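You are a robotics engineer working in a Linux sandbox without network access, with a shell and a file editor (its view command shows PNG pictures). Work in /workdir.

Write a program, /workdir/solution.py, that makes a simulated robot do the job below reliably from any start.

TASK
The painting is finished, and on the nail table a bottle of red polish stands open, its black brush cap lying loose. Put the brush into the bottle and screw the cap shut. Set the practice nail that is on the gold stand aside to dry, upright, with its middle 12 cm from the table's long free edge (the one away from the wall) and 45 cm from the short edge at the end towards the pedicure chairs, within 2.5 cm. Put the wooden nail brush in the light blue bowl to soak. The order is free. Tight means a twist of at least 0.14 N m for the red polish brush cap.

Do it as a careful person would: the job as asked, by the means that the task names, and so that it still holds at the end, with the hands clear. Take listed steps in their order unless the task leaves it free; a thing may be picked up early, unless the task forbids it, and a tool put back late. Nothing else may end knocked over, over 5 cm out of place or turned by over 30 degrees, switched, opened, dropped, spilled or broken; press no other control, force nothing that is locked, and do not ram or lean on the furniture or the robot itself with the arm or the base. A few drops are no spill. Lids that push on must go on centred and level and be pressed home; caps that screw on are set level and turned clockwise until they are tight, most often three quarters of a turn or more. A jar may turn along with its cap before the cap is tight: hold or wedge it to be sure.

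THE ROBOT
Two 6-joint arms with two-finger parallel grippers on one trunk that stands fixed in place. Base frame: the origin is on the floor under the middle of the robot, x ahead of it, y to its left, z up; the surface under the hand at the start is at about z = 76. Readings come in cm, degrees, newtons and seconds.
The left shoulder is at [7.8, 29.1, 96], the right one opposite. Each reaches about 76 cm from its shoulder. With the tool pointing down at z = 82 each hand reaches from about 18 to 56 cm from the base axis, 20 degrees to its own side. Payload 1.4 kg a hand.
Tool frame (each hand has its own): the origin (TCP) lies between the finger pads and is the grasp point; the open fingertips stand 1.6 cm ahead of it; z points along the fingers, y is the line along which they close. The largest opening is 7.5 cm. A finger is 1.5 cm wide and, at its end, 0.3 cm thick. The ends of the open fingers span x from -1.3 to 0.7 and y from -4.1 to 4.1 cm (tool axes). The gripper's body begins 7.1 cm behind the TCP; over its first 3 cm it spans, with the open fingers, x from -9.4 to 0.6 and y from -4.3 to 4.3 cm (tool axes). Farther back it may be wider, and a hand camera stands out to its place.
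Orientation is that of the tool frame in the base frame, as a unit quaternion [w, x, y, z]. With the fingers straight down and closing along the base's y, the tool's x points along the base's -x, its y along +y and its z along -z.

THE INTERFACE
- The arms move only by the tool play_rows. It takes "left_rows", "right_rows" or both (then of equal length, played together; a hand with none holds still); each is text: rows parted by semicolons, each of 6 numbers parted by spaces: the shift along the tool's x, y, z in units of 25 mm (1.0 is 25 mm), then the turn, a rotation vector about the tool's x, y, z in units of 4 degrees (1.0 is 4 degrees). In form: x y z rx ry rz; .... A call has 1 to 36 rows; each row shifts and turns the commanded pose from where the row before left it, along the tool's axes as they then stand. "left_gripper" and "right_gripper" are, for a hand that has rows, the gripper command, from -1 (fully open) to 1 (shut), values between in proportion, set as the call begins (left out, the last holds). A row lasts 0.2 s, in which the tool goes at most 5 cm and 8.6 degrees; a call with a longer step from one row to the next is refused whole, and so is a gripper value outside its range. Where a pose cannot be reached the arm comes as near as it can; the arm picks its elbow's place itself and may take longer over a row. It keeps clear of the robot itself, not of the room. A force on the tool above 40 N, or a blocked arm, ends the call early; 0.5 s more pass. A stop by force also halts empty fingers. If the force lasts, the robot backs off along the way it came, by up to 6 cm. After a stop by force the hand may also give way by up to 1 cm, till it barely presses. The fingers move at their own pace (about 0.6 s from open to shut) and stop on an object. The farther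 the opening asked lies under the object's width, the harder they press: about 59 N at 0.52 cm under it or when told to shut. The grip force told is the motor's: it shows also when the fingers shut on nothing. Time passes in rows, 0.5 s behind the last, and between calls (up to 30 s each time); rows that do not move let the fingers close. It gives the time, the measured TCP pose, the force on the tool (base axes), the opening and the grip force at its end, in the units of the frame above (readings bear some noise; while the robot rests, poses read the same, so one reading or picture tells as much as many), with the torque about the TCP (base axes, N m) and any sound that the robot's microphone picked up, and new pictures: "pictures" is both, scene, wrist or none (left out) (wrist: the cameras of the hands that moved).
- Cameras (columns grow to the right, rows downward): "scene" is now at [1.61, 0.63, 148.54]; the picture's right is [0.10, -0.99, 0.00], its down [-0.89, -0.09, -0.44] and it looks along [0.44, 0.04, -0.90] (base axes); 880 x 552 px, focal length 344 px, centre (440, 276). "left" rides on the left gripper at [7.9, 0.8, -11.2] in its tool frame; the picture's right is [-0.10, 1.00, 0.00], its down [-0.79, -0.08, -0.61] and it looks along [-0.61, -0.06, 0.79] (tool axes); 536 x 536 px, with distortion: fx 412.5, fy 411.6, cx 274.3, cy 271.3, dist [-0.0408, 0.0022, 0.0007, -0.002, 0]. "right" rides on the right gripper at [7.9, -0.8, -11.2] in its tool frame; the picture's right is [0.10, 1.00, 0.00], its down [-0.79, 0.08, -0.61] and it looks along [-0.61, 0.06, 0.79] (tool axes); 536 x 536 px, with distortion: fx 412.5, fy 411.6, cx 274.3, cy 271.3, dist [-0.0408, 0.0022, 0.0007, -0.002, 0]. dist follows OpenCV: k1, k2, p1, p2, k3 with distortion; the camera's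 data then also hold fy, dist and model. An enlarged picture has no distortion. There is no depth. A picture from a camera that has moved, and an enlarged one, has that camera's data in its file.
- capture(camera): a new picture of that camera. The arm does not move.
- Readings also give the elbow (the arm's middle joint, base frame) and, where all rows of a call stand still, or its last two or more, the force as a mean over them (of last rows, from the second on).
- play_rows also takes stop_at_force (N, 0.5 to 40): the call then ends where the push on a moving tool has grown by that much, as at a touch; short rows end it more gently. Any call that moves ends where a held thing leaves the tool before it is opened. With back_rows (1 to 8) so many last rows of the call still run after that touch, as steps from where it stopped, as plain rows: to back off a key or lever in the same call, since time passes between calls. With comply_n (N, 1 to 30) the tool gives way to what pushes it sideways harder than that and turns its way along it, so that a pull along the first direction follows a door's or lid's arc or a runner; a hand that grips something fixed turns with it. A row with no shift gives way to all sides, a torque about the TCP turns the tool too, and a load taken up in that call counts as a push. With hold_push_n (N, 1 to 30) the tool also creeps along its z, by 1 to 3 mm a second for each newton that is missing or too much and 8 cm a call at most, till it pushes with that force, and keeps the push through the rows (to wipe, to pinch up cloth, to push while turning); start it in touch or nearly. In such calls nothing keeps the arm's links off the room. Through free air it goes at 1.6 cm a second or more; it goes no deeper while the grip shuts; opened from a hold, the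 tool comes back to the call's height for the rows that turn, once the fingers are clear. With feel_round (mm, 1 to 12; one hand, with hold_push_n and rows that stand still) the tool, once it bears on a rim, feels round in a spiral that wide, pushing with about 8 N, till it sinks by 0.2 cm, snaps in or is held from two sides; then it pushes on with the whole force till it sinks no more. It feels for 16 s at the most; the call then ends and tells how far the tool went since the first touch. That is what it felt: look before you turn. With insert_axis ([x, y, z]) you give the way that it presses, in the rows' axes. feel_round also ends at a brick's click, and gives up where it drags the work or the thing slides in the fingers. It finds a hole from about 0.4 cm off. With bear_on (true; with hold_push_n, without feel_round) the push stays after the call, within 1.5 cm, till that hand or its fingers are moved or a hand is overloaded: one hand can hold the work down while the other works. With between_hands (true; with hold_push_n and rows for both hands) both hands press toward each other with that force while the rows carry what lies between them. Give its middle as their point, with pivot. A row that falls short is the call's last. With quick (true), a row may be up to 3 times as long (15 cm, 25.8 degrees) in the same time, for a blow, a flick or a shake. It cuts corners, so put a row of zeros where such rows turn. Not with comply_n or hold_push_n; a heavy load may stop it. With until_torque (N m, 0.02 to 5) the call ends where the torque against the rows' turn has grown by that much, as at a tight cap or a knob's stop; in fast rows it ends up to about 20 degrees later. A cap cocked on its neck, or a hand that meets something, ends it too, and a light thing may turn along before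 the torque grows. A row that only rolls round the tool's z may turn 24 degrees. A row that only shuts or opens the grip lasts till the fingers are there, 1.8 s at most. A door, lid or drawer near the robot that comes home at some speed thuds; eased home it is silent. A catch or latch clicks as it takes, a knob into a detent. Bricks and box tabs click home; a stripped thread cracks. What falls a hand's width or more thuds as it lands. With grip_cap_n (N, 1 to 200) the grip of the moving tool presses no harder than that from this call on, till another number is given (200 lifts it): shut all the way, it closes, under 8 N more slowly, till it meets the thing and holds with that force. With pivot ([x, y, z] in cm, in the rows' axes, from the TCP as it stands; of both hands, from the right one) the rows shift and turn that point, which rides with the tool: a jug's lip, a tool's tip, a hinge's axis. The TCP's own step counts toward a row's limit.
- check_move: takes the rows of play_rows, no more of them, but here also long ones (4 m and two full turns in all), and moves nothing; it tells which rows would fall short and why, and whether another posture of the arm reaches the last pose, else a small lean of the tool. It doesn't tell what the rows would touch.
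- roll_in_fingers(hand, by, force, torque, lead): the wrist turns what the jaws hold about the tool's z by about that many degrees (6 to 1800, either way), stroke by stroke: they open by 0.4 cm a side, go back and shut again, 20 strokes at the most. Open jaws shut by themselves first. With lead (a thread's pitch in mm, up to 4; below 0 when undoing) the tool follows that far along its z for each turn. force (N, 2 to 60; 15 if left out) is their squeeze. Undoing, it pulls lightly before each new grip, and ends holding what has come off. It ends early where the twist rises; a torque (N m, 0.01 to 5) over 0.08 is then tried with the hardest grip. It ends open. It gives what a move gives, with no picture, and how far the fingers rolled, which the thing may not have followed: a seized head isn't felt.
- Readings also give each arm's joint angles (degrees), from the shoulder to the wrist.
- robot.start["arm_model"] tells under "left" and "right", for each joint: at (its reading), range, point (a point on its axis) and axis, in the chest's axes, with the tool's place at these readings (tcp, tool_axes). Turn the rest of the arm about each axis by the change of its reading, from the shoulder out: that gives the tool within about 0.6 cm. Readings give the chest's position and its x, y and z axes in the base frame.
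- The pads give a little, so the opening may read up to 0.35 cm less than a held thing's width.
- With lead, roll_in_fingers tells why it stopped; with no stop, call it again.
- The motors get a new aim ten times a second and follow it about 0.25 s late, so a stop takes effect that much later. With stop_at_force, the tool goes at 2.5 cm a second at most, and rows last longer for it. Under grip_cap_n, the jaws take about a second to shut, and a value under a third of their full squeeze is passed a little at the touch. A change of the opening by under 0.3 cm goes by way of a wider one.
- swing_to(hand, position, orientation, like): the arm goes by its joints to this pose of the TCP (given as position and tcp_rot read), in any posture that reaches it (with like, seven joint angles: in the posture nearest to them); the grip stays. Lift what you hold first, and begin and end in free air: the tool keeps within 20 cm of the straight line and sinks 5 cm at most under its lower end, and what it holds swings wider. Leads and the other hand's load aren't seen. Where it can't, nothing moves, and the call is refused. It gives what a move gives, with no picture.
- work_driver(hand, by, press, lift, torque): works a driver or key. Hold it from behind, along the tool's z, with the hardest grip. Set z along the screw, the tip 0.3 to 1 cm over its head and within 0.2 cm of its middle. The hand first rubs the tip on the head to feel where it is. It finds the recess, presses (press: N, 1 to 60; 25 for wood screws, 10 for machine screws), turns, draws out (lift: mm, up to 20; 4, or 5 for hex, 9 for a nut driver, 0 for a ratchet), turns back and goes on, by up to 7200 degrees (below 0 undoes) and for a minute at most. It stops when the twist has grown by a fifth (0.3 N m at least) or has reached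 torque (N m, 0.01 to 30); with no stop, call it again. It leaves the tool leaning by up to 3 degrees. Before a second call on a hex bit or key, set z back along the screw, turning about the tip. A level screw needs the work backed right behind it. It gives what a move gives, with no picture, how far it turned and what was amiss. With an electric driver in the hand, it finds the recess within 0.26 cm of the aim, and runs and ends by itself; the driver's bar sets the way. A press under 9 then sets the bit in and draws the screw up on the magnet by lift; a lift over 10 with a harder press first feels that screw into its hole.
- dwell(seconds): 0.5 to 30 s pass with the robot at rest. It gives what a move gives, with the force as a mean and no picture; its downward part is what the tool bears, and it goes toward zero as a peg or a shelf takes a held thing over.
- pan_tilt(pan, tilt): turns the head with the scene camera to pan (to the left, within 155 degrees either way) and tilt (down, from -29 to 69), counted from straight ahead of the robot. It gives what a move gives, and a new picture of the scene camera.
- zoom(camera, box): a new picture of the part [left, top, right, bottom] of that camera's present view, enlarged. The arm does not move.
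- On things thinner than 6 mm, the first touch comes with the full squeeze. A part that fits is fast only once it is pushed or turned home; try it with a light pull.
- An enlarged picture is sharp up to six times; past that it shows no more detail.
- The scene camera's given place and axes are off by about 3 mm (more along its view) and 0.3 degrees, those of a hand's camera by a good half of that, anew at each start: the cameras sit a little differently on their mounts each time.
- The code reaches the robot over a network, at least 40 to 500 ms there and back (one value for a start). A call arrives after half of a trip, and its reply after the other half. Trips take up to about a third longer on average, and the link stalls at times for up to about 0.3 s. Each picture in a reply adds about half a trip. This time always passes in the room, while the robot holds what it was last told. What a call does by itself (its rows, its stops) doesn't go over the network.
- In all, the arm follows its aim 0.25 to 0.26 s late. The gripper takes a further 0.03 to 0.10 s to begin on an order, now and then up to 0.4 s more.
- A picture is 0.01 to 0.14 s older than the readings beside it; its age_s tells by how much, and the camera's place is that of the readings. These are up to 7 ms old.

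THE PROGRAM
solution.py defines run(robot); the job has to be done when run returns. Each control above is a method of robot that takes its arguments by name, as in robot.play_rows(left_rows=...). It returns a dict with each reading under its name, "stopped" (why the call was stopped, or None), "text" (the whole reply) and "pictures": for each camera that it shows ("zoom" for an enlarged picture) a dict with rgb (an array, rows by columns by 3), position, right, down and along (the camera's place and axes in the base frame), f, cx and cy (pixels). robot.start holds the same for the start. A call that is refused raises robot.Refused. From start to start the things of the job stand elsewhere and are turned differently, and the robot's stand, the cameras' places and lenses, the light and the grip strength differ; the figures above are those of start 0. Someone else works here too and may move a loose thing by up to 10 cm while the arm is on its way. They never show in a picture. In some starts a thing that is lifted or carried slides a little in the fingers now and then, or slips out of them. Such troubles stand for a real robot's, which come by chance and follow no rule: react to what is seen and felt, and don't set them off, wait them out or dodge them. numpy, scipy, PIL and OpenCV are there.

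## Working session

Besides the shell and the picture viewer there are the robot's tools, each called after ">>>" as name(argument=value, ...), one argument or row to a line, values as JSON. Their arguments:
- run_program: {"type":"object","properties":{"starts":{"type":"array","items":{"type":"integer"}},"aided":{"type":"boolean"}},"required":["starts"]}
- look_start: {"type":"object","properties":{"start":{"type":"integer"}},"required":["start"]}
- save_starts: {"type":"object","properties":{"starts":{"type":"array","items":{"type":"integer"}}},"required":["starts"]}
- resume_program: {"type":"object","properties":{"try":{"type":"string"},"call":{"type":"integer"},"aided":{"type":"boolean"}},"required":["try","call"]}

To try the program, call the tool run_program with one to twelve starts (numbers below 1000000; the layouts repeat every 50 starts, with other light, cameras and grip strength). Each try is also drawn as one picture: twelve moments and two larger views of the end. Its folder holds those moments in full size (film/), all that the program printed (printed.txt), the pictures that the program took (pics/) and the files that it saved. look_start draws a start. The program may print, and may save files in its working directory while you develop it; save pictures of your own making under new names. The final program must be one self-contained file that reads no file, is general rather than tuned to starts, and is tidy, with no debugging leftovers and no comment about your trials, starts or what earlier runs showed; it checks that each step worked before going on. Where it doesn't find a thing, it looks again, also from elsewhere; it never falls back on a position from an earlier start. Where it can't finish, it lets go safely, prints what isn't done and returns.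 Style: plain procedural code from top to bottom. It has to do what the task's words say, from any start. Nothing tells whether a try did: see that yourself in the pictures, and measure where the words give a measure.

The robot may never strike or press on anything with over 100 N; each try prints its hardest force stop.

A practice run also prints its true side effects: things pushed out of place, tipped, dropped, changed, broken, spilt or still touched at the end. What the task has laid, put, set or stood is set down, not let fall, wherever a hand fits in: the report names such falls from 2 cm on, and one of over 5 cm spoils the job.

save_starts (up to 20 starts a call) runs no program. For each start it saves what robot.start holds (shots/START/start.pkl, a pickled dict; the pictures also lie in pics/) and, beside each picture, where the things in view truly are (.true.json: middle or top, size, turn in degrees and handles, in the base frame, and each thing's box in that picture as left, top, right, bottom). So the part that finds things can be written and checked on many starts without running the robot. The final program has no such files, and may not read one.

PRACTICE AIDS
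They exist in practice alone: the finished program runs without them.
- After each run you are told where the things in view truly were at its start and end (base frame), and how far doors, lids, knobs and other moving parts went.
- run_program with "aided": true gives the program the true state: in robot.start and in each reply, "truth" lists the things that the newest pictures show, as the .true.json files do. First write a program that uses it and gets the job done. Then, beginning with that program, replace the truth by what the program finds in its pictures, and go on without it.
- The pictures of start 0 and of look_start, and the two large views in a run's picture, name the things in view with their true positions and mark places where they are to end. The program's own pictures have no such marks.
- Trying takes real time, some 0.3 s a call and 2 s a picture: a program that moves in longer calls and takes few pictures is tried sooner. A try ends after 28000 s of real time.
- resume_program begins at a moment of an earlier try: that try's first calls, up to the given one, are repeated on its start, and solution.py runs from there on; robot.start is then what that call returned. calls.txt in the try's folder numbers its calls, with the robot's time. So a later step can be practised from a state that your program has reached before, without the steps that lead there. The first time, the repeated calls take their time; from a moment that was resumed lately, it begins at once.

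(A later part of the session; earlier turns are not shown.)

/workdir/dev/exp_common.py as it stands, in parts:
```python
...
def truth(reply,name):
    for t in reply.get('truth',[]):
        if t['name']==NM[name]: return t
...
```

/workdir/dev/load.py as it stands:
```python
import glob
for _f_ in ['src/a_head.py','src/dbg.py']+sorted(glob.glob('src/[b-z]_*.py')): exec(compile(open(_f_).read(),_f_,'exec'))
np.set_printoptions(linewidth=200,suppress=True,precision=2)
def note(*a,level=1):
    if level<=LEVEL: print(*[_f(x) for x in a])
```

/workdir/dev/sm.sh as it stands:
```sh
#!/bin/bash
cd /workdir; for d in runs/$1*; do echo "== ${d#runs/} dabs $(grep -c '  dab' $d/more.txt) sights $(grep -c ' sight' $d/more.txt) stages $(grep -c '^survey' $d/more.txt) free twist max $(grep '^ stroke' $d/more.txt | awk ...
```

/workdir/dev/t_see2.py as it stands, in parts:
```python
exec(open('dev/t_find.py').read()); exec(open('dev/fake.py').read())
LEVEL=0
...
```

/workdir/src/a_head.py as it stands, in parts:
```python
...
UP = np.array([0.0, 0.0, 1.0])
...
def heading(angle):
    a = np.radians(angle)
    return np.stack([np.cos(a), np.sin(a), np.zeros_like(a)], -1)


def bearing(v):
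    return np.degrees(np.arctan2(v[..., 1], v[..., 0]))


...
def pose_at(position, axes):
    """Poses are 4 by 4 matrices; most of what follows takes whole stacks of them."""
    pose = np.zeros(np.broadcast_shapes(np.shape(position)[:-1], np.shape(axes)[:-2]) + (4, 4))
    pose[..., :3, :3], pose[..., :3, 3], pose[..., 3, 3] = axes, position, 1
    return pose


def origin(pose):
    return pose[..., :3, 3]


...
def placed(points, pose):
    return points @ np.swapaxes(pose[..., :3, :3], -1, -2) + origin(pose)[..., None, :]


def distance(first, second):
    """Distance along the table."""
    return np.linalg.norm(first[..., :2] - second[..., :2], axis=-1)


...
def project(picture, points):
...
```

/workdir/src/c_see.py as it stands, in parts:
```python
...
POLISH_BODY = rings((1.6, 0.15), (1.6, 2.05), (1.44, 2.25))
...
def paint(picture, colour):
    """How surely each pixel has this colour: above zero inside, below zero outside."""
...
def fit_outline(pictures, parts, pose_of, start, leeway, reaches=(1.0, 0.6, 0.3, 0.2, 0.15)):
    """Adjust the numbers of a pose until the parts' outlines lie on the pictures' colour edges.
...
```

View /workdir/pics/a.png

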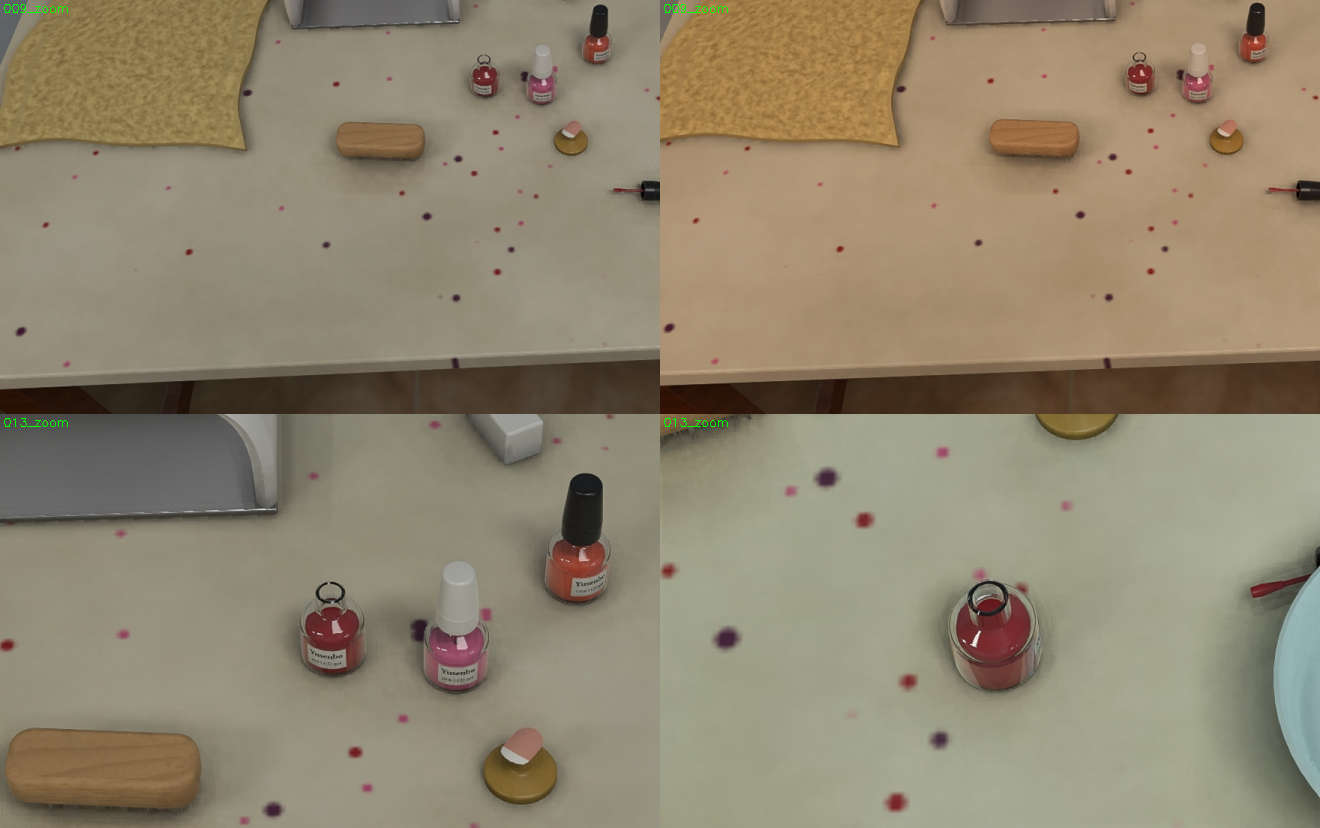

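```bash
cd /workdir; cat dev/t_find.py; cat > dev/sights.py <<'EOF'
exec(open('dev/t_find.py').read())
import sys, os
LEVEL=0
def load_all():
    S=[]
    for f in sorted(glob.glob('runs/0[3-9][0-9]*/sight*.pkl')):
        try: picture,tool,held,foot,truth=pickle.load(open(f,'rb'))
        except Exception: continue
        if not isinstance(held,dict) or held['name']!='cap' or not truth or None in truth or foot.ndim==2: continue
        picture['colours']=picture['colours'].astype(np.float32)
        t=placed(np.array([[0,0,.2]]),tool@held['pose'])[0]-(np.array(truth[0][:3])-[*truth[1][:2],76])
        S.append(dict(name=f[5:-4],picture=picture,tool=tool,held=held['pose'],foot=foot,true=t,tilts=(truth[0][4],truth[1][4])))
    return S
def axes_of(s): return np.array([heading(bearing(s['tool'][:3,2])),heading(bearing(s['tool'][:3,2])+90),UP])
def show(items,out='pics/a.png',n=6,size=220):
    ims=[]
    for s,pose in items:
        picture=s['picture']; im=picture['rgb'][...,::-1].copy()
        m=(paint(picture,'reddish')>0); im[m^ndimage.binary_erosion(m)]=(255,255,0)
        h=cv2.convexHull(np.round((project(picture,placed(POLISH_BODY,pose)))*16).astype(np.int32))
        cv2.polylines(im,[h],True,(0,255,0),2,cv2.LINE_AA,4)
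        im=cv2.resize(im,(size,size),interpolation=cv2.INTER_AREA)[::-1,::-1].copy(); cv2.putText(im,s['name'].replace('start','').replace('sight',''),(2,12),0,0.4,(255,0,0),1); ims.append(im)
    while len(ims)%n: ims.append(0*ims[0])
    cv2.imwrite(out,np.vstack([np.hstack(ims[i:i+n]) for i in range(0,len(ims),n)]))
EOF
cat > /tmp/t.py <<'EOF'
exec(open('dev/sights.py').read())
S=load_all(); print(len(S))
for lee in (0.3,1,3):
  for reaches in ((0.8, 0.5, 0.3, 0.2, 0.12, 0.08),(0.8,0.8, 0.5,0.5, 0.3, 0.2)):
    R=[]
    for s in S:
        found, shares = fit_outline([s['picture']], [("reddish", POLISH_BODY)], lambda p: pose_at(p, np.eye(3)), s['foot'],[lee,lee,lee], reaches)
        A=axes_of(s); R.append([*(A@(found-s['true'])),shares[0,0],*(A@(s['foot']-s['true'])),distance(origin(s['tool']),s['true'])])
    R=np.array(R)
    for nm,k in (('near',R[:,7]<2),('far',R[:,7]>2)):
        print(lee,len(reaches),nm,k.sum(),'mean',R[k,:7].mean(0),'sd',R[k,:7].std(0),'pct',np.percentile(R[k,0],[0,3,97,100]))
EOF
python3 /tmp/t.py
```

```text
exec(open('dev/load.py').read())
import sys,json
def pic(f):
    j=json.load(open(f[:-4]+'.json')); p={k:(np.array(v,float) if isinstance(v,list) else v) for k,v in j.items()}; p['rgb']=cv2.imread(f)[...,::-1].copy(); return p
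124
0.3 6 near 79 mean [-0.04  0.01  0.07  0.64 -0.08  0.01  0.05] sd [0.18 0.07 0.12 0.16 0.2  0.1  0.09] pct [-0.73 -0.34  0.23  0.32]
0.3 6 far 45 mean [-0.07 -0.01  0.01  0.65 -0.1  -0.04  0.02] sd [0.16 0.05 0.06 0.18 0.17 0.11 0.12] pct [-0.52 -0.34  0.19  0.21]
0.3 6 near 79 mean [ 0.03  0.01  0.04  0.81 -0.08  0.01  0.05] sd [0.18 0.07 0.11 0.16 0.2  0.1  0.09] pct [-0.64 -0.28  0.31  0.39]
0.3 6 far 45 mean [ 0.02  0.   -0.02  0.83 -0.1  -0.04  0.02] sd [0.15 0.05 0.05 0.2  0.17 0.11 0.12] pct [-0.36 -0.18  0.25  0.52]
1 6 near 79 mean [ 0.13  0.01  0.    0.68 -0.08  0.01  0.05] sd [0.24 0.08 0.13 0.14 0.2  0.1  0.09] pct [-0.38 -0.3   0.66  0.83]
1 6 far 45 mean [ 0.08  0.   -0.04  0.7  -0.1  -0.04  0.02] sd [0.21 0.05 0.06 0.17 0.17 0.11 0.12] pct [-0.18 -0.17  0.46  1.  ]
1 6 near 79 mean [ 0.2   0.01 -0.03  0.82 -0.08  0.01  0.05] sd [0.25 0.08 0.13 0.15 0.2  0.1  0.09] pct [-0.26 -0.21  0.72  0.93]
1 6 far 45 mean [ 0.21  0.01 -0.07  0.85 -0.1  -0.04  0.02] sd [0.22 0.05 0.06 0.2  0.17 0.11 0.12] pct [-0.17 -0.09  0.65  1.12]
3 6 near 79 mean [ 0.25  0.01 -0.05  0.69 -0.08  0.01  0.05] sd [0.34 0.08 0.16 0.14 0.2  0.1  0.09] pct [-0.3  -0.17  0.98  1.26]
3 6 far 45 mean [ 0.25  0.01 -0.09  0.71 -0.1  -0.04  0.02] sd [0.35 0.06 0.09 0.18 0.17 0.11 0.12] pct [-0.21 -0.15  1.01  1.2 ]
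3 6 near 79 mean [ 0.29  0.01 -0.06  0.82 -0.08  0.01  0.05] sd [0.32 0.08 0.17 0.15 0.2  0.1  0.09] pct [-0.25 -0.21  0.91  1.27]
3 6 far 45 mean [ 0.31  0.02 -0.1   0.86 -0.1  -0.04  0.02] sd [0.31 0.05 0.09 0.2  0.17 0.11 0.12] pct [-0.17 -0.08  0.93  1.21]
```

```bash
cd /workdir; cat > /tmp/t.py <<'EOF'
exec(open('dev/sights.py').read())
S=load_all(); I=[]
for s in S:
    found, shares = fit_outline([s['picture']], [("reddish", POLISH_BODY)], lambda p: pose_at(p, np.eye(3)), s['foot'],[3]*3, (0.8,0.8, 0.5,0.5, 0.3, 0.2))
    I.append(((axes_of(s)@(found-s['true']))[0],s,pose_at(found,np.eye(3))))
I.sort(key=lambda x:-x[0]); J=I[:12]+I[30::16]
print([ (round(float(x[0]),2),x[1]['tilts']) for x in J]); show([x[1:] for x in J])
EOF
python3 /tmp/t.py
```

```text
[(1.27, (2, 0)), (1.21, (2, 0)), (1.17, (4, 4)), (0.97, (2, 0)), (0.92, (4, 0)), (0.9, (4, 0)), (0.88, (2, 0)), (0.86, (2, 0)), (0.85, (3, 0)), (0.83, (3, 0)), (0.82, (3, 0)), (0.8, (1, 0)), (0.49, (2, 2)), (0.3, (3, 3)), (0.23, (2, 0)), (0.14, (3, 0)), (0.08, (3, 0)), (-0.02, (3, 0))]
```

View /workdir/pics/a.png

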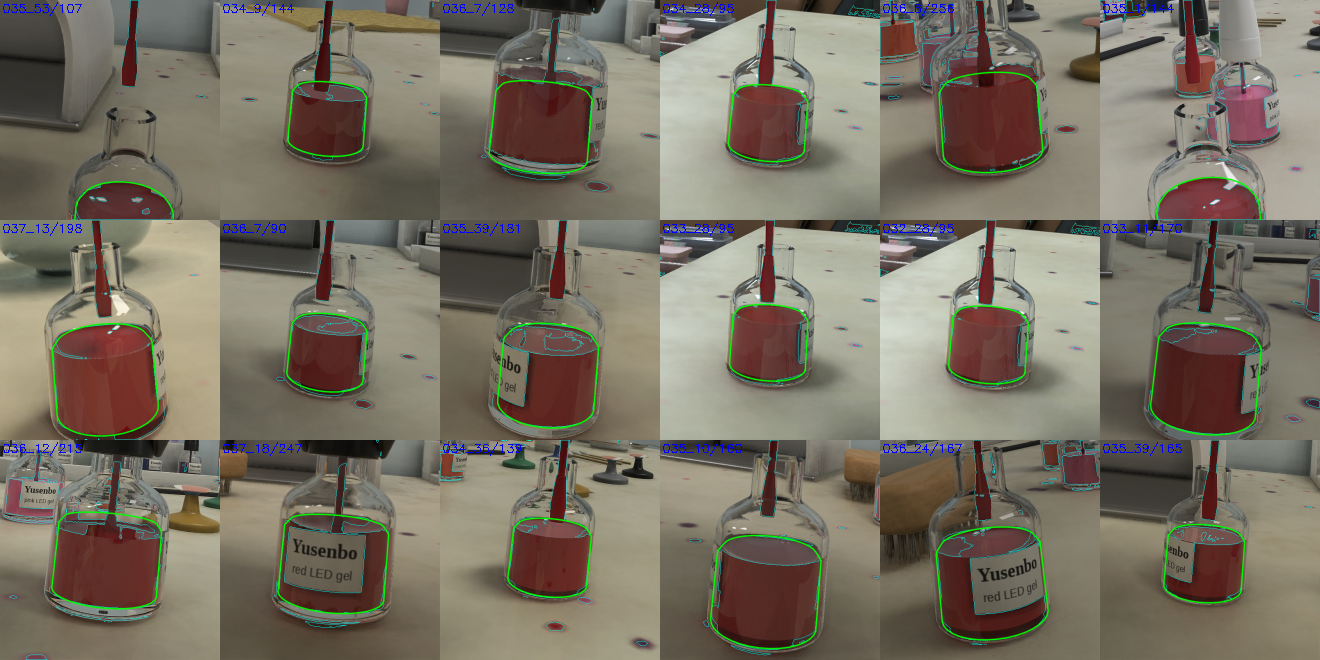

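```bash
cd /workdir; cat > solution.py <<'EOF'
def run(robot):
    r = robot.dwell(seconds=0.5)
    print(r['left_position'], r['left_tcp_rot'], r['left_joint angles'])
    for t in robot.capture(camera='left')['truth']:
        if t['name'].startswith('red'): print(t['name'], t['centre'], t['yaw'], t['tilt'])
EOF
```

```text
(no output)
```

>>> resume_program(
  try="039_start46",
  call=85,
  aided=true,
)

```text
start 46: the program ran to its end; ended at 141 s after 2 calls; force stops 0; side effects: polish red cap is still touched; picture: runs/042_start46/film.png
truly, at the start (base frame, cm): red polish middle [66.4, 1.5, 78.4], turned -103.0 degrees; practice nail on the gold stand middle [57.9, -7.9, 77.3], turned -39.0 degrees; nail table top [70.5, -12.5, 76.0], turned 0.0 degrees; nail brush middle [57.4, 13.0, 77.7], turned 85.0 degrees; soak bowl middle [42.7, -32.5, 78.8], turned 96.0 degrees; red polish brush cap middle [50.3, -15.1, 77.1], turned 0.0 degrees; pink polish brush cap middle [65.0, -5.0, 80.2], turned -90.0 degrees; pink polish middle [65.0, -5.0, 78.4], turned -90.0 degrees; practice nail on the grey stand middle [64.7, -28.5, 77.3], turned 0.0 degrees
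truly, at the end (base frame, cm): red polish middle [66.4, 1.5, 78.4], turned -103.0 degrees; practice nail on the gold stand middle [57.9, -7.9, 77.3], turned -39.0 degrees; nail table top [70.5, -12.5, 76.0], turned 0.0 degrees; nail brush middle [57.4, 13.0, 77.7], turned 85.0 degrees; soak bowl middle [42.7, -32.5, 78.8], turned 96.0 degrees; red polish brush cap middle [66.7, 1.4, 84.3], turned 66.0 degrees; pink polish brush cap middle [65.0, -5.0, 80.2], turned -90.0 degrees; pink polish middle [65.0, -5.0, 78.4], turned -90.0 degrees; coral polish brush cap middle [71.0, -12.0, 80.2], turned -70.0 degrees; coral polish middle [71.0, -12.0, 78.4], turned -70.0 degrees; nail lamp key middle [81.0, 15.0, 85.9], slid to -0.0 (shut 0.0, open 0.2); white buffer block middle [85.0, -8.0, 77.2], turned 25.0 degrees; nail lamp middle [85.0, 15.0, 80.8], turned 0.0 degrees; practice nail on the green stand middle [75.0, -25.0, 77.3], turned 0.0 degrees; practice nail on the grey stand middle [64.7, -28.5, 77.3], turned 0.0 degrees; black polish brush cap middle [97.3, -8.0, 81.4], turned -88.0 degrees
truly, parts that move: nail lamp key slides from 0 (shut) to 2 (open) mm: -0 at the start, -0 to -0 on the way, -0 at the end
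[66.37, 1.71, 85.7] [0.511, 0.12, 0.849, -0.063] [27.5, 57.7, 0.0, 67.4, -6.5, 100.9, 4.9]
red polish [66.4, 1.5, 78.4] -103.0 0
red polish brush cap [66.7, 1.4, 84.3] 66.0 1
```

>>> resume_program(
  try="039_start46",
  call=114,
  aided=true,
)

```text
start 46: the program ran to its end; ended at 182 s after 2 calls; force stops 0; side effects: polish red cap is still touched; picture: runs/043_start46/film.png
truly, at the start (base frame, cm): red polish middle [66.4, 1.5, 78.4], turned -103.0 degrees; practice nail on the gold stand middle [57.9, -7.9, 77.3], turned -39.0 degrees; nail table top [70.5, -12.5, 76.0], turned 0.0 degrees; nail brush middle [57.4, 13.0, 77.7], turned 85.0 degrees; soak bowl middle [42.7, -32.5, 78.8], turned 96.0 degrees; red polish brush cap middle [50.3, -15.1, 77.1], turned 0.0 degrees; pink polish brush cap middle [65.0, -5.0, 80.2], turned -90.0 degrees; pink polish middle [65.0, -5.0, 78.4], turned -90.0 degrees; practice nail on the grey stand middle [64.7, -28.5, 77.3], turned 0.0 degrees
truly, at the end (base frame, cm): red polish middle [66.4, 1.5, 78.5], turned -103.0 degrees; practice nail on the gold stand middle [57.9, -7.9, 77.3], turned -39.0 degrees; nail table top [70.5, -12.5, 76.0], turned 0.0 degrees; nail brush middle [57.4, 13.0, 77.7], turned 85.0 degrees; soak bowl middle [42.7, -32.5, 78.8], turned 96.0 degrees; red polish brush cap middle [67.4, 1.3, 83.1], turned 66.0 degrees; pink polish brush cap middle [65.0, -5.0, 80.2], turned -90.0 degrees; pink polish middle [65.0, -5.0, 78.4], turned -90.0 degrees; coral polish brush cap middle [71.0, -12.0, 80.2], turned -70.0 degrees; coral polish middle [71.0, -12.0, 78.4], turned -70.0 degrees; nail lamp key middle [81.0, 15.0, 85.9], slid to -0.0 (shut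 0.0, open 0.2); white buffer block middle [85.0, -8.0, 77.2], turned 25.0 degrees; nail lamp middle [85.0, 15.0, 80.8], turned 0.0 degrees; practice nail on the green stand middle [75.0, -25.0, 77.3], turned 0.0 degrees; practice nail on the grey stand middle [64.7, -28.5, 77.3], turned 0.0 degrees; black polish brush cap middle [97.3, -8.0, 81.4], turned -88.0 degrees
truly, parts that move: nail lamp key slides from 0 (shut) to 2 (open) mm: -0 at the start, -0 to -0 on the way, -0 at the end
[66.9, 1.38, 84.53] [0.518, 0.119, 0.845, -0.065] [27.6, 60.1, 0.0, 66.3, -8.8, 101.0, 4.8]
red polish [66.4, 1.5, 78.5] -103.0 0
red polish brush cap [67.4, 1.3, 83.1] 66.0 0
```

```bash
cd /workdir; cp dev/final_v2.py solution.py; grep -h "  dab" runs/03[3-7]*/more.txt runs/040*/more.txt | python3 -c "
import sys,re,numpy as np
R=[]
for l in sys.stdin:
    v=[float(x) for x in re.findall(r'-?\d+\.?\d*',l)]
    if len(v)==14: R.append(v)
R=np.array(R); T=R[R[:,5]>3]
np.set_printoptions(linewidth=200,suppress=True,precision=2)
print(len(T),'first',(T[:,0]==0).sum())
ins=T[:,8]<3.15
print('entered depth',np.sort(T[ins,9])); print('entered side',np.percentile(T[ins,10],[0,10,50,90,100]))
print('missed (n,depth,side,z,tilt)'); print(T[~ins][:,[0,9,10,8,12]].T)
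"
```

```text
109 first 47
entered depth [-0.7  -0.36 -0.21 -0.17 -0.14 -0.14 -0.12 -0.12 -0.11 -0.11 -0.1  -0.1  -0.1  -0.06 -0.06 -0.06 -0.04 -0.03 -0.03 -0.03 -0.01  0.    0.    0.    0.02  0.02  0.04  0.04  0.07  0.07  0.11  0.11  0.13
  0.14  0.17  0.19  0.22  0.22  0.22  0.41]
entered side [-0.19 -0.1   0.02  0.2   0.25]
missed (n,depth,side,z,tilt)
[[ 0.    1.    2.    3.    0.    1.    0.    1.    2.    3.    4.    5.    0.    1.    0.    0.    1.    0.    1.    2.    0.    0.    1.    2.    0.    0.    0.    1.    2.    0.    1.    2.
   3.    4.    0.    0.    1.    0.    0.    1.    2.    0.    1.    2.    3.    4.    5.    6.    7.    0.    1.    2.    0.    1.    2.    3.    4.    5.    0.    1.    2.    3.    0.    1.
   2.    3.    4.    5.    0.  ]
 [-0.05  0.16 -0.16 -0.3   0.08 -0.12  0.2   0.2   0.2  -0.1   0.3   0.6   0.04  0.13  0.22  0.7   0.29  0.11  0.19 -0.14  0.19  0.41  0.03 -0.2   0.17 -0.09 -0.09  0.12 -0.29  0.02  0.12 -0.4
  -0.5   0.32 -0.1   0.1  -0.04 -0.22 -0.11  0.02 -0.32 -0.07 -0.07 -0.14 -0.21  0.21  0.35 -0.35 -0.35  0.06  0.24 -0.35 -0.13 -0.29  0.09 -0.48 -0.13 -0.48 -0.32 -0.12 -0.4  -0.01 -0.29 -0.4
  -0.31 -0.29 -0.41 -0.51 -0.22]
 [ 0.63  0.39  0.37  0.2   0.44  0.07  0.4   0.6   0.4   0.2   0.4   0.4   0.4   0.29  0.54 -0.39 -0.29  0.4   0.35 -0.04  0.35  0.45  0.28  0.09  0.27  0.04  0.3   0.4   0.21  0.4   0.5   0.11
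   0.02  0.39  0.1   0.49  0.31  0.49  0.26  0.32  0.01  0.35  0.35  0.28  0.21  0.36  0.22 -0.08  0.06  0.41  0.33 -0.07  0.25  0.09  0.29  0.15  0.25  0.15  0.29  0.3  -0.02  0.2  -0.12 -0.02
   0.18 -0.22  0.18  0.17  0.05]
 [ 3.67  3.68  3.61  3.67  3.68  3.75  3.61  3.71  3.87  3.61  3.62  3.6   3.69  3.7   3.71  3.73  3.72  3.76  3.77  3.77  3.71  3.65  3.68  3.67  3.45  3.3   3.47  3.47  3.49  3.55  3.58  3.54
   3.55  3.56  3.41  3.72  3.72  3.65  3.5   3.55  3.52  3.51  3.55  3.53  3.5   3.52  3.53  3.56  3.51  3.58  3.63  3.62  3.5   3.51  3.49  3.52  3.5   3.48  3.59  3.58  3.66  3.6   3.65  3.73
   3.68  3.62  3.7   3.65  3.51]
 [ 2.    2.    2.    2.    2.    2.    3.    3.    3.    3.    4.    3.    3.    3.    2.    1.    1.    3.    3.    3.    3.    2.    2.    2.    3.    2.    1.    1.    1.    1.    1.    1.
   1.    1.    2.    2.    2.    2.    4.    4.    4.    2.    3.    3.    2.    2.    2.    3.    3.    3.    3.    3.    4.    4.    4.    4.    4.    4.    2.    3.    4.    4.    3.    3.
   3.    3.    3.    3.    2.  ]]
```

```bash
cd /workdir; for d in runs/03[4-7]* runs/040*; do awk -v d=${d#runs/} '/ direct cap/{h=$3} / in hand/{ih=$0} / sight/{s=$0} /  dab 0/{ split($0,a,/[][]/); split(a[4],b," "); if (b[3]>3) {split(ih,c,/[][]/); split(s,e,/[][]/); print d,h,"| ih",c[2],"|",c[4],"| s",e[2],e[4],"| ab",a[4],"|",a[6],substr(a[7],7,24)}}' $d/more.txt; done | sed 's/_start/_/'
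```

```text
034_19 right | ih 0.03 -0.03 0.03 -0.27 -0.05 0.5 | 0.5 0.84 | s 0.01 -0.04 0.03 0.58 | ab -0.1 -0.04 4.08 | -0.09 -0.05 2.96 depth -0.06 side -0.19 z
034_20 right | ih -0.1 0.01 0.34 0.02 -1.67 -0.06 | 0.62 0.95 | s 0.08 0.05 0.02 0.64 | ab -0.15 -0.03 3.74 | -0.22 -0.04 2.71 depth -0.17 side -0.10 z
034_28 right | ih 0.18 0.17 -0.08 -0.31 1.32 0.32 | 0.53 0.91 | s 0.02 0.01 0.02 0.58 | ab -0.09 0.05 4.14 | -0. 0.04 2.88 depth 0.19 side -0.12 z 
034_3 right | ih -0.04 0.01 0.03 -0.05 -0.42 0.08 | 0.62 0.94 | s -0.07 0.04 -0.13 0.67 | ab -0.16 -0.1 3.69 | 0.14 0.16 3.61 depth 0.20 side 0.40 z 8
034_33 right | ih -0.03 -0.12 0.05 0.13 -0.82 -0.05 | 0.61 0.92 | s 0. 0. 0. 0. | ab 0.07 0.06 4.03 | 0.08 -0.03 2.94 depth -0.06 side -0.08 z
034_34 right | ih -0.03 0. 0.01 -0.13 -1.02 0.22 | 0.58 0.91 | s 0.03 0.06 0.02 0.89 | ab -0.08 -0.1 4.01 | 0.11 0.3 3.69 depth 0.04 side 0.40 z 8
034_36 right | ih 0.03 -0.07 0.01 -0.05 -0.43 0.2 | 0.59 0.75 | s 0.02 -0. 0.05 0.81 | ab 0.07 0.14 4.33 | 0.34 0.4 3.71 depth 0.22 side 0.54 z 8
034_9 right | ih 0.15 -0. -0.07 -0.03 0.1 0.07 | 0.66 0.86 | s 0.02 0.02 0.03 0.5 | ab 0.27 0.14 4.32 | 0.55 0.44 3.73 depth 0.70 side -0.39 z 
035_0 left | ih 0.07 -0.11 0. 0.32 -1.23 -0.44 | 0.61 0.89 | s 0. -0.15 0.18 0.89 | ab 0.05 -0.02 4.12 | -0.08 0.1 2.7 depth -0.10 side -0.10 z
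035_1 left | ih -0.09 0.08 -0.07 0.1 -0.53 -0.25 | 0.58 0.88 | s 0.02 0. 0.03 0.75 | ab -0.03 0.03 3.78 | 0.29 -0.01 3.76 depth 0.11 side 0.40 z 8
035_1 left | ih 0.02 0.03 0.02 -0.04 -0.5 0.04 | 0.61 0.89 | s 0.04 -0.06 0.16 0.27 | ab 0.16 0.06 4.13 | 0.39 -0.09 3.71 depth 0.19 side 0.35 z 8
035_10 right | ih -0.07 0.02 0.03 -0.13 0.05 0.21 | 0.61 0.94 | s 0. 0. 0. 0. | ab 0.13 0.12 4.25 | 0.09 0.25 2.92 depth -0.03 side 0.22 z 
035_24 left | ih -0.1 0.14 0.07 0.09 -0.19 -0.35 | 0.58 0.89 | s 0.06 0.01 0.06 0.86 | ab 0.09 -0.09 4.24 | 0.57 -0.1 3.65 depth 0.41 side 0.45 z 8
035_24 left | ih 0. -0.03 0.06 -0.06 -0.7 0.13 | 0.59 0.83 | s 0.01 0. 0. 0.31 | ab 0.16 -0.06 4.31 | 0.34 -0.02 3.45 depth 0.17 side 0.27 z 8
035_30 right | ih 0.02 -0.03 -0.02 -0.08 -0.28 0.18 | 0.58 0.91 | s -0.01 0.06 0.03 0.66 | ab 0.01 0.13 4.27 | -0.05 0.1 3.05 depth -0.06 side 0.08 z 
035_39 right | ih -0.03 -0.06 0.03 -0.04 -0.55 0.14 | 0.64 0.91 | s 0.01 0.22 -0.16 0.55 | ab -0.06 -0.21 3.84 | -0.14 -0.14 3.06 depth -0.70 side -0.07 z
035_39 left | ih 0.03 -0.09 0.11 0.04 -0.55 0.02 | 0.62 0.48 | s 0.08 0.08 -0.08 0.61 | ab -0.03 0. 4.05 | 0.13 -0.09 3.3 depth -0.09 side 0.04 z 
035_5 right | ih 0.09 0.03 0.01 -0.08 -1.05 0.13 | 0.59 0.86 | s 0.09 0.05 -0.01 0.84 | ab 0.1 0.1 4.32 | 0.14 0.01 2.81 depth -0.12 side 0.07 z 
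035_53 right | ih -0.03 0.11 -0.02 -0.13 0.38 0.08 | 0.62 0.94 | s -0.03 -0.25 -0.21 0.72 | ab -0.02 -0.07 3.95 | 0.08 0.08 3.47 depth -0.09 side 0.30 z 
035_53 right | ih -0.09 0.02 -0.02 -0.01 -0.35 0. | 0.62 0.89 | s 0.03 -0.09 0.07 0.12 | ab -0.12 0.1 4.15 | 0.21 0.21 3.55 depth 0.02 side 0.40 z 8
035_53 right | ih 0.07 -0.02 0.04 -0.02 -0.2 0.09 | 0.64 0.89 | s 0.01 -0.05 0. 0.22 | ab -0.04 -0.06 3.97 | 0.05 0.12 3.41 depth -0.10 side 0.10 z 
036_12 right | ih -0.01 -0.19 -0.02 0.15 -0.82 -0.01 | 0.52 0.86 | s 0.01 -0.01 0.01 0.73 | ab 0.21 0.24 4.57 | 0.28 0.21 3.72 depth 0.10 side 0.49 z 8
036_14 right | ih -0.03 -0.09 0.02 0.02 0.05 0.08 | 0.53 0.78 | s -0.01 -0.02 0.02 0.83 | ab -0.04 -0.02 4.27 | -0.01 0.01 3.01 depth 0.22 side -0.06 z 
036_15 left | ih -0.08 0.09 0.03 0.37 1.4 -0.84 | 0.39 0.91 | s -0.04 -0.05 0.01 0.7 | ab 0.1 0.04 4.03 | 0.48 -0.3 3.65 depth -0.22 side 0.49 z 
036_16 left | ih 0.05 0.16 0.05 0.03 -0.89 -0.25 | 0.55 0.81 | s 0.01 -0.06 0.01 0.77 | ab -0.09 -0.02 4. | 0.27 -0.04 3.5 depth -0.11 side 0.26 z 
036_24 left | ih 0.02 0.09 0.04 0.24 0.5 -0.53 | 0.52 0.91 | s 0. -0.06 0.03 0.69 | ab -0.37 -0.1 3.8 | 0.19 0.1 3.51 depth -0.07 side 0.35 z 
036_27 right | ih -0.08 -0.03 0.04 -0.53 -0.57 0.94 | 0.56 0.47 | s 0.1 0.04 -0.03 0.61 | ab 0.11 0.02 4.26 | 0.02 -0.06 2.98 depth 0.02 side -0.10 z 
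036_31 right | ih 0. 0.21 0.01 0.21 -3.11 -0.57 | 0.3 0.45 | s 0.06 0. 0.01 0.77 | ab -0.01 0.04 4.35 | -0.04 -0.02 3. depth -0.36 side 0.25 z 
036_35 right | ih 0.04 -0.05 0.08 -0.13 0.5 0.3 | 0.55 0.55 | s 0.01 0.04 0.03 0.66 | ab 0.03 0.06 4.05 | 0.02 0.02 2.95 depth 0.00 side 0.10 z 8
036_4 right | ih 0.05 -0.07 0.17 -0.58 1.22 1.08 | 0.52 0.53 | s 0.08 0.06 0.01 0.56 | ab -0.01 0.01 4.32 | 0.23 0.26 3.58 depth 0.06 side 0.41 z 8
036_6 left | ih 0.02 -0.15 0.13 0.16 -0.52 -0.13 | 0.56 0.92 | s -0.01 -0.05 -0. 0.42 | ab 0.15 -0.04 4.28 | 0.2 -0.11 3.5 depth -0.13 side 0.25 z 
036_7 right | ih -0.1 0.16 0.03 -0.27 -0.63 0.27 | 0.59 0.92 | s 0.06 0. 0.01 0.61 | ab -0.06 -0.14 3.89 | 0.13 0.1 3.59 depth -0.32 side 0.29 z 
036_8 right | ih 0.05 0.11 0.09 0.02 0.5 -0.18 | 0.66 0.78 | s 0.07 0.06 0.02 0.48 | ab 0.17 0.17 4.52 | 0.11 0.06 2.98 depth -0.14 side -0.02 z
037_13 left | ih 0.31 0.06 0.13 -0.08 -2.42 0.05 | 0.59 0.73 | s -0.04 -0.01 -0.12 0.62 | ab 0.03 0.05 4.1 | -0.07 -0.08 2.62 depth -0.11 side -0.08 z
037_17 right | ih 0.11 -0.07 -0.14 0.26 0.17 -0.48 | 0.56 0.95 | s 0.13 0.02 0.06 0.75 | ab 0.09 -0.09 4.18 | -0.1 -0.08 2.81 depth 0.11 side -0.09 z 
037_18 right | ih -0.02 0.1 0.04 -0.06 -1.52 0.01 | 0.55 0.5 | s 0.09 0.04 0.01 0.69 | ab -0.13 -0.16 3.68 | 0.08 -0.03 3.65 depth -0.29 side -0.12 z
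037_22 left | ih 0.02 0.09 -0.12 0.08 -1.99 -0.25 | 0.53 0.94 | s 0.05 -0.06 0.01 0.67 | ab -0.04 -0.17 4.13 | 0.05 -0.04 2.96 depth 0.04 side 0.20 z 8
037_29 right | ih 0.11 0.02 0.08 0.06 -0.18 -0.12 | 0.59 0.42 | s 0.09 0.04 0.01 0.67 | ab 0.06 0.14 4. | 0.02 0.1 2.61 depth 0.11 side 0.08 z 8
037_38 right | ih 0.1 0.14 -0.01 0.48 -0.28 -0.98 | 0.58 0.69 | s -0.08 0.08 0.02 0.58 | ab 0.15 0.14 4.55 | -0.07 0.06 2.88 depth 0.02 side 0.22 z 8
040_196 left | ih -0.18 -0.05 -0.01 -0.01 -1.88 0.05 | 0.53 0.92 | s -0.08 0.16 -0.2 0.84 | ab 0.07 0.04 4.05 | 0.01 -0. 3.01 depth 0.22 side -0.06 z 
040_296 left | ih 0.02 -0.21 0.17 0.26 0.12 -0.16 | 0.58 0.94 | s 0.04 0.26 -0.21 0.55 | ab -0.11 0.03 3.97 | 0.09 -0.03 3.51 depth -0.22 side 0.05 z 
040_46 left | ih 0.11 0.11 0.15 -0.24 0.18 0.27 | 0.56 0.84 | s -0.01 0.25 -0.09 0.75 | ab -0.06 0.11 3.87 | -0.01 -0.03 3.04 depth 0.41 side 0.04 z 8
040_96 left | ih -0.11 0.1 -0.01 -0.25 -2.02 0.3 | 0.56 0.89 | s 0.04 0.48 -0.34 0.77 | ab 0.14 -0.06 4.57 | 0.12 0.02 2.72 depth -0.12 side 0.08 z 
```

```bash
cd /workdir; cat > /tmp/t.py <<'EOF'
exec(open('dev/sights.py').read())
import re
for d in sorted(glob.glob('runs/036*'))+sorted(glob.glob('runs/034_start3*')):
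    fs=sorted(glob.glob(d+'/sight*.pkl'),key=lambda f:int(re.findall(r'(\d+)\.pkl',f)[0]))
    tool=pickle.load(open(fs[0],'rb'))[1]
    A=np.array([heading(bearing(tool[:3,2]))[:2],tool[:2,1]])
    rows=[]
    for l in open(d+'/more.txt'):
        if l.startswith('  dab'):
            v=np.array([float(x) for x in re.findall(r'-?\d+\.?\d*',l)])
            if len(v)==14 and v[5]>3: rows.append('   %d off %s ab %s %.2f be %s %.2f true %s z %.1f'%(v[0],_f(A@v[1:3]),_f(A@v[3:5]),v[5],_f(A@v[6:8]),v[8],_f(v[9:11]),v[11]))
    if len(rows)>1: print(d,round(float(bearing(tool[:3,2]))),'\n'+'\n'.join(rows))
EOF
python3 /tmp/t.py
```

```text
runs/036_start12 -26 
   0 off [0. 0.] ab [0.09 0.31] 4.57 be [0.16 0.31] 3.72 true [0.1 0.49] z 84.3
   1 off [-0.03 -0.01] ab [-0.12 -0.14] 4.14 be [0.05 0.09] 3.72 true [-0.04 0.31] z 84.3
   2 off [0.17 -0.] ab [0.17 -0.25] 3.90 be [0.27 0.1] 2.78 true [0.14 0.17] z 83.3
runs/036_start15 -93 
   0 off [0. 0.] ab [-0.05 0.1] 4.03 be [0.27 0.5] 3.65 true [-0.22 0.49] z 84.4
   1 off [0.2 -0.02] ab [0.19 -0.03] 4.04 be [0.22 -0.01] 2.92 true [-0.21 0.19] z 83.6
runs/036_start16 -68 
   0 off [0. 0.] ab [-0.01 -0.09] 4.00 be [0.14 0.24] 3.50 true [-0.11 0.26] z 84.3
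   1 off [0.22 0.02] ab [0.27 0.19] 4.18 be [0.4 0.25] 3.55 true [0.02 0.32] z 84.3
   2 off [-0.22 0.03] ab [-0.14 0.11] 3.96 be [-0.17 0.05] 3.52 true [-0.32 0.01] z 84.3
   3 off [0.28 -0.05] ab [0.21 -0.22] 3.60 be [0.13 -0.11] 2.81 true [-0.04 -0.09] z 83.5
runs/036_start24 -46 
   0 off [0. 0.] ab [-0.19 -0.34] 3.80 be [0.06 0.21] 3.51 true [-0.07 0.35] z 84.3
   1 off [0. 0.] ab [0.12 0.14] 4.29 be [0.06 0.14] 3.55 true [-0.07 0.35] z 84.3
   2 off [-0.14 -0.] ab [-0.05 0.02] 4.10 be [-0.07 0.14] 3.53 true [-0.14 0.28] z 84.3
   3 off [-0.3 0.01] ab [-0.17 0.1] 3.95 be [-0.17 0.17] 3.50 true [-0.21 0.21] z 84.3
   4 off [0.3 -0.04] ab [0.13 -0.01] 3.48 be [0.41 0.01] 3.52 true [0.21 0.36] z 84.3
   5 off [0.4 -0.01] ab [0.49 0.08] 4.02 be [0.56 0.09] 3.53 true [0.35 0.22] z 84.3
   6 off [-0.4 -0.03] ab [-0.46 -0.19] 3.60 be [-0.31 -0.05] 3.56 true [-0.35 -0.08] z 84.3
   7 off [-0.39 0.03] ab [-0.3 0.03] 3.85 be [-0.31 0.05] 3.51 true [-0.35 0.06] z 84.3
   8 off [0.32 -0.1] ab [0.16 -0.03] 3.75 be [0.16 -0.07] 2.70 true [0.07 0.07] z 83.4
runs/036_start4 23 
   0 off [0. 0.] ab [-0.01 0.01] 4.32 be [0.31 0.15] 3.58 true [0.06 0.41] z 84.3
   1 off [0.27 -0.] ab [0.33 0.15] 4.05 be [0.42 0.07] 3.63 true [0.24 0.33] z 84.3
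   2 off [-0.27 0.] ab [-0.34 -0.1] 3.74 be [-0.22 -0.08] 3.62 true [-0.35 -0.07] z 84.3
   3 off [0.21 -0.06] ab [0.29 -0.01] 4.00 be [0.27 -0.16] 2.75 true [0.07 0.18] z 83.4
runs/036_start6 -73 
   0 off [0. 0.] ab [0.08 0.13] 4.28 be [0.16 0.16] 3.50 true [-0.13 0.25] z 84.3
   1 off [-0.16 -0.02] ab [-0.13 -0.02] 3.74 be [-0.1 0.05] 3.51 true [-0.29 0.09] z 84.3
   2 off [0.25 -0.04] ab [0.3 -0.02] 3.92 be [0.37 0.12] 3.49 true [0.09 0.29] z 84.3
   3 off [-0.36 0.01] ab [-0.3 -0.08] 3.80 be [-0.26 0.12] 3.52 true [-0.48 0.15] z 84.3
   4 off [0.08 -0.1] ab [0.06 0.02] 3.83 be [0.14 0.06] 3.50 true [-0.13 0.25] z 84.3
   5 off [-0.39 0.09] ab [-0.35 0.16] 3.77 be [-0.32 0.15] 3.48 true [-0.48 0.15] z 84.3
   6 off [0.47 0.01] ab [0.54 -0.1] 3.97 be [0.35 0.1] 2.72 true [0.22 0.04] z 83.5
runs/036_start7 -3 
   0 off [0. 0.] ab [-0.05 -0.14] 3.89 be [0.12 0.11] 3.59 true [-0.32 0.29] z 84.3
   1 off [0.18 0.04] ab [0.17 0.14] 4.22 be [0.21 0.19] 3.58 true [-0.12 0.3] z 84.3
   2 off [-0.22 0.04] ab [-0.13 0.] 3.84 be [-0.15 0.07] 3.66 true [-0.4 -0.02] z 84.3
   3 off [0.3 -0.06] ab [0.4 0.2] 4.27 be [0.35 0.04] 3.60 true [-0.01 0.2] z 84.3
   4 off [0.25 -0.09] ab [0.15 -0.02] 3.90 be [0.2 -0.18] 2.55 true [0. 0.] z 83.2
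runs/034_start3 1 
   0 off [0. 0.] ab [-0.16 -0.1] 3.69 be [0.14 0.16] 3.61 true [0.2 0.4] z 84.3
   1 off [0.18 -0.] ab [0.19 0.19] 3.72 be [0.23 0.22] 3.71 true [0.2 0.6] z 84.3
   2 off [0.18 -0.05] ab [0.16 0.12] 3.94 be [0.25 0.07] 3.87 true [0.2 0.4] z 84.4
   3 off [-0.33 0.05] ab [-0.41 -0.04] 4.23 be [-0.16 -0.02] 3.61 true [-0.1 0.2] z 84.3
   4 off [0.3 -0.07] ab [0.17 0.02] 3.83 be [0.31 -0.] 3.62 true [0.3 0.4] z 84.3
   5 off [0.48 -0.03] ab [0.5 0.02] 4.23 be [0.57 0.04] 3.60 true [0.6 0.4] z 84.3
   6 off [-0.18 0.1] ab [0.2 0.14] 4.57 be [-0.13 -0.12] 2.52 true [-0.1 0.1] z 83.1
runs/034_start34 6 
   0 off [0. 0.] ab [-0.09 -0.09] 4.01 be [0.14 0.29] 3.69 true [0.04 0.4] z 84.3
   1 off [0.2 0.01] ab [0.22 0.21] 4.22 be [0.35 0.18] 3.70 true [0.13 0.29] z 84.3
   2 off [0.22 -0.05] ab [0.23 -0.12] 3.87 be [0.25 -0.25] 3.07 true [-0.01 -0.1] z 83.6
runs/034_start36 -9 
   0 off [0. 0.] ab [0.05 0.15] 4.33 be [0.27 0.45] 3.71 true [0.22 0.54] z 84.3
   1 off [-0.2 -0.03] ab [-0.21 0.08] 4.07 be [-0.17 0.13] 2.98 true [-0.03 0.2] z 83.5
```

```bash
cd /workdir; cat > /tmp/t.py <<'EOF'
exec(open('dev/sights.py').read())
S=load_all(); K=np.array([-2,-1,0,1,2.])
for reaches in ((0.8, 0.5, 0.3, 0.2, 0.12, 0.08),(0.8, 0.5, 0.3, 0.2, 0.12)):
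  R=[]
  for s in S:
    A=axes_of(s); row=[]
    for k in K:
        found, shares = fit_outline([s['picture']], [("reddish", POLISH_BODY)], lambda p: pose_at(p, np.eye(3)), s['foot']+k*A[0],[.3]*3, reaches)
        row.append([*(A@(found-s['true'])),shares[0,0]])
    R.append(row)
  R=np.array(R); near=np.array([distance(origin(s['tool']),s['true'])<2 for s in S])
  for nm,k in (('near',near),('far',~near)):
    print(nm,'depth',R[k,:,0].mean(0),'z',R[k,:,2].mean(0),'share',R[k,:,3].mean(0))
    for j in (0,1,3,4): print('   share(true)-share(%d)'%K[j],np.percentile(R[k,2,3]-R[k,j,3],[0,3,10,25,50]),' share there',np.percentile(R[k,j,3],[50,90,100]))
EOF
python3 /tmp/t.py; for r in 034 035 036; do dev/sm.sh $r | grep == | awk '{printf "%s:%s/%s ",$2,$4,$6}'; done
```

```text
near depth [-2.03 -0.96 -0.04  0.8   1.79] z [ 0.19  0.29  0.07 -0.19 -0.32] share [0.19 0.37 0.64 0.52 0.31]
   share(true)-share(-2) [0.12 0.23 0.28 0.36 0.44]  share there [0.17 0.33 0.41]
   share(true)-share(-1) [-0.05  0.07  0.12  0.22  0.27]  share there [0.39 0.52 0.61]
   share(true)-share(1) [-0.27 -0.21 -0.14 -0.02  0.12]  share there [0.52 0.67 0.84]
   share(true)-share(2) [-0.23  0.    0.11  0.2   0.33]  share there [0.28 0.5  0.7 ]
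far depth [-2.04 -0.99 -0.07  0.8   1.78] z [ 0.19  0.27  0.01 -0.21 -0.37] share [0.21 0.38 0.65 0.59 0.33]
   share(true)-share(-2) [0.   0.07 0.27 0.39 0.44]  share there [0.19 0.33 0.41]
   share(true)-share(-1) [0.   0.   0.16 0.22 0.25]  share there [0.39 0.47 0.61]
   share(true)-share(1) [-0.28 -0.24 -0.17  0.    0.05]  share there [0.62 0.74 0.86]
   share(true)-share(2) [0.   0.   0.08 0.22 0.28]  share there [0.36 0.52 0.59]
near depth [-2.   -0.89 -0.01  0.73  1.72] z [ 0.25  0.3   0.06 -0.18 -0.42] share [0.28 0.48 0.73 0.66 0.46]
   share(true)-share(-2) [0.14 0.19 0.26 0.34 0.45]  share there [0.27 0.41 0.52]
   share(true)-share(-1) [-0.02  0.05  0.09  0.17  0.27]  share there [0.48 0.68 0.73]
   share(true)-share(1) [-0.31 -0.24 -0.11 -0.05  0.09]  share there [0.67 0.83 0.97]
   share(true)-share(2) [-0.27 -0.09  0.04  0.15  0.28]  share there [0.45 0.61 0.73]
far depth [-2.02 -0.93 -0.04  0.75  1.71] z [ 0.24  0.27 -0.   -0.21 -0.45] share [0.29 0.49 0.75 0.71 0.48]
   share(true)-share(-2) [0.   0.07 0.28 0.42 0.48]  share there [0.3  0.42 0.45]
   share(true)-share(-1) [0.   0.01 0.1  0.2  0.27]  share there [0.47 0.67 0.8 ]
   share(true)-share(1) [-0.33 -0.24 -0.06 -0.02  0.03]  share there [0.75 0.88 0.95]
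   share(true)-share(2) [-0.28  0.    0.05  0.16  0.3 ]  share there [0.48 0.61 0.77]
034_start19:3/3 034_start20:5/3 034_start28:9/3 034_start3:10/3 034_start33:2/3 034_start34:4/3 034_start36:5/3 034_start9:48/3 035_start0:2/3 035_start1:8/4 035_start10:5/3 035_start24:8/3 035_start30:2/3 035_start39:5/5 035_start5:2/3 035_start53:18/6 036_start12:6/4 036_start14:4/4 036_start15:15/5 036_start16:6/4 036_start24:11/4 036_start27:2/4 036_start31:4/4 036_start35:9/5 036_start4:10/5 036_start6:21/5 036_start7:6/4 036_start8:2/4 
```

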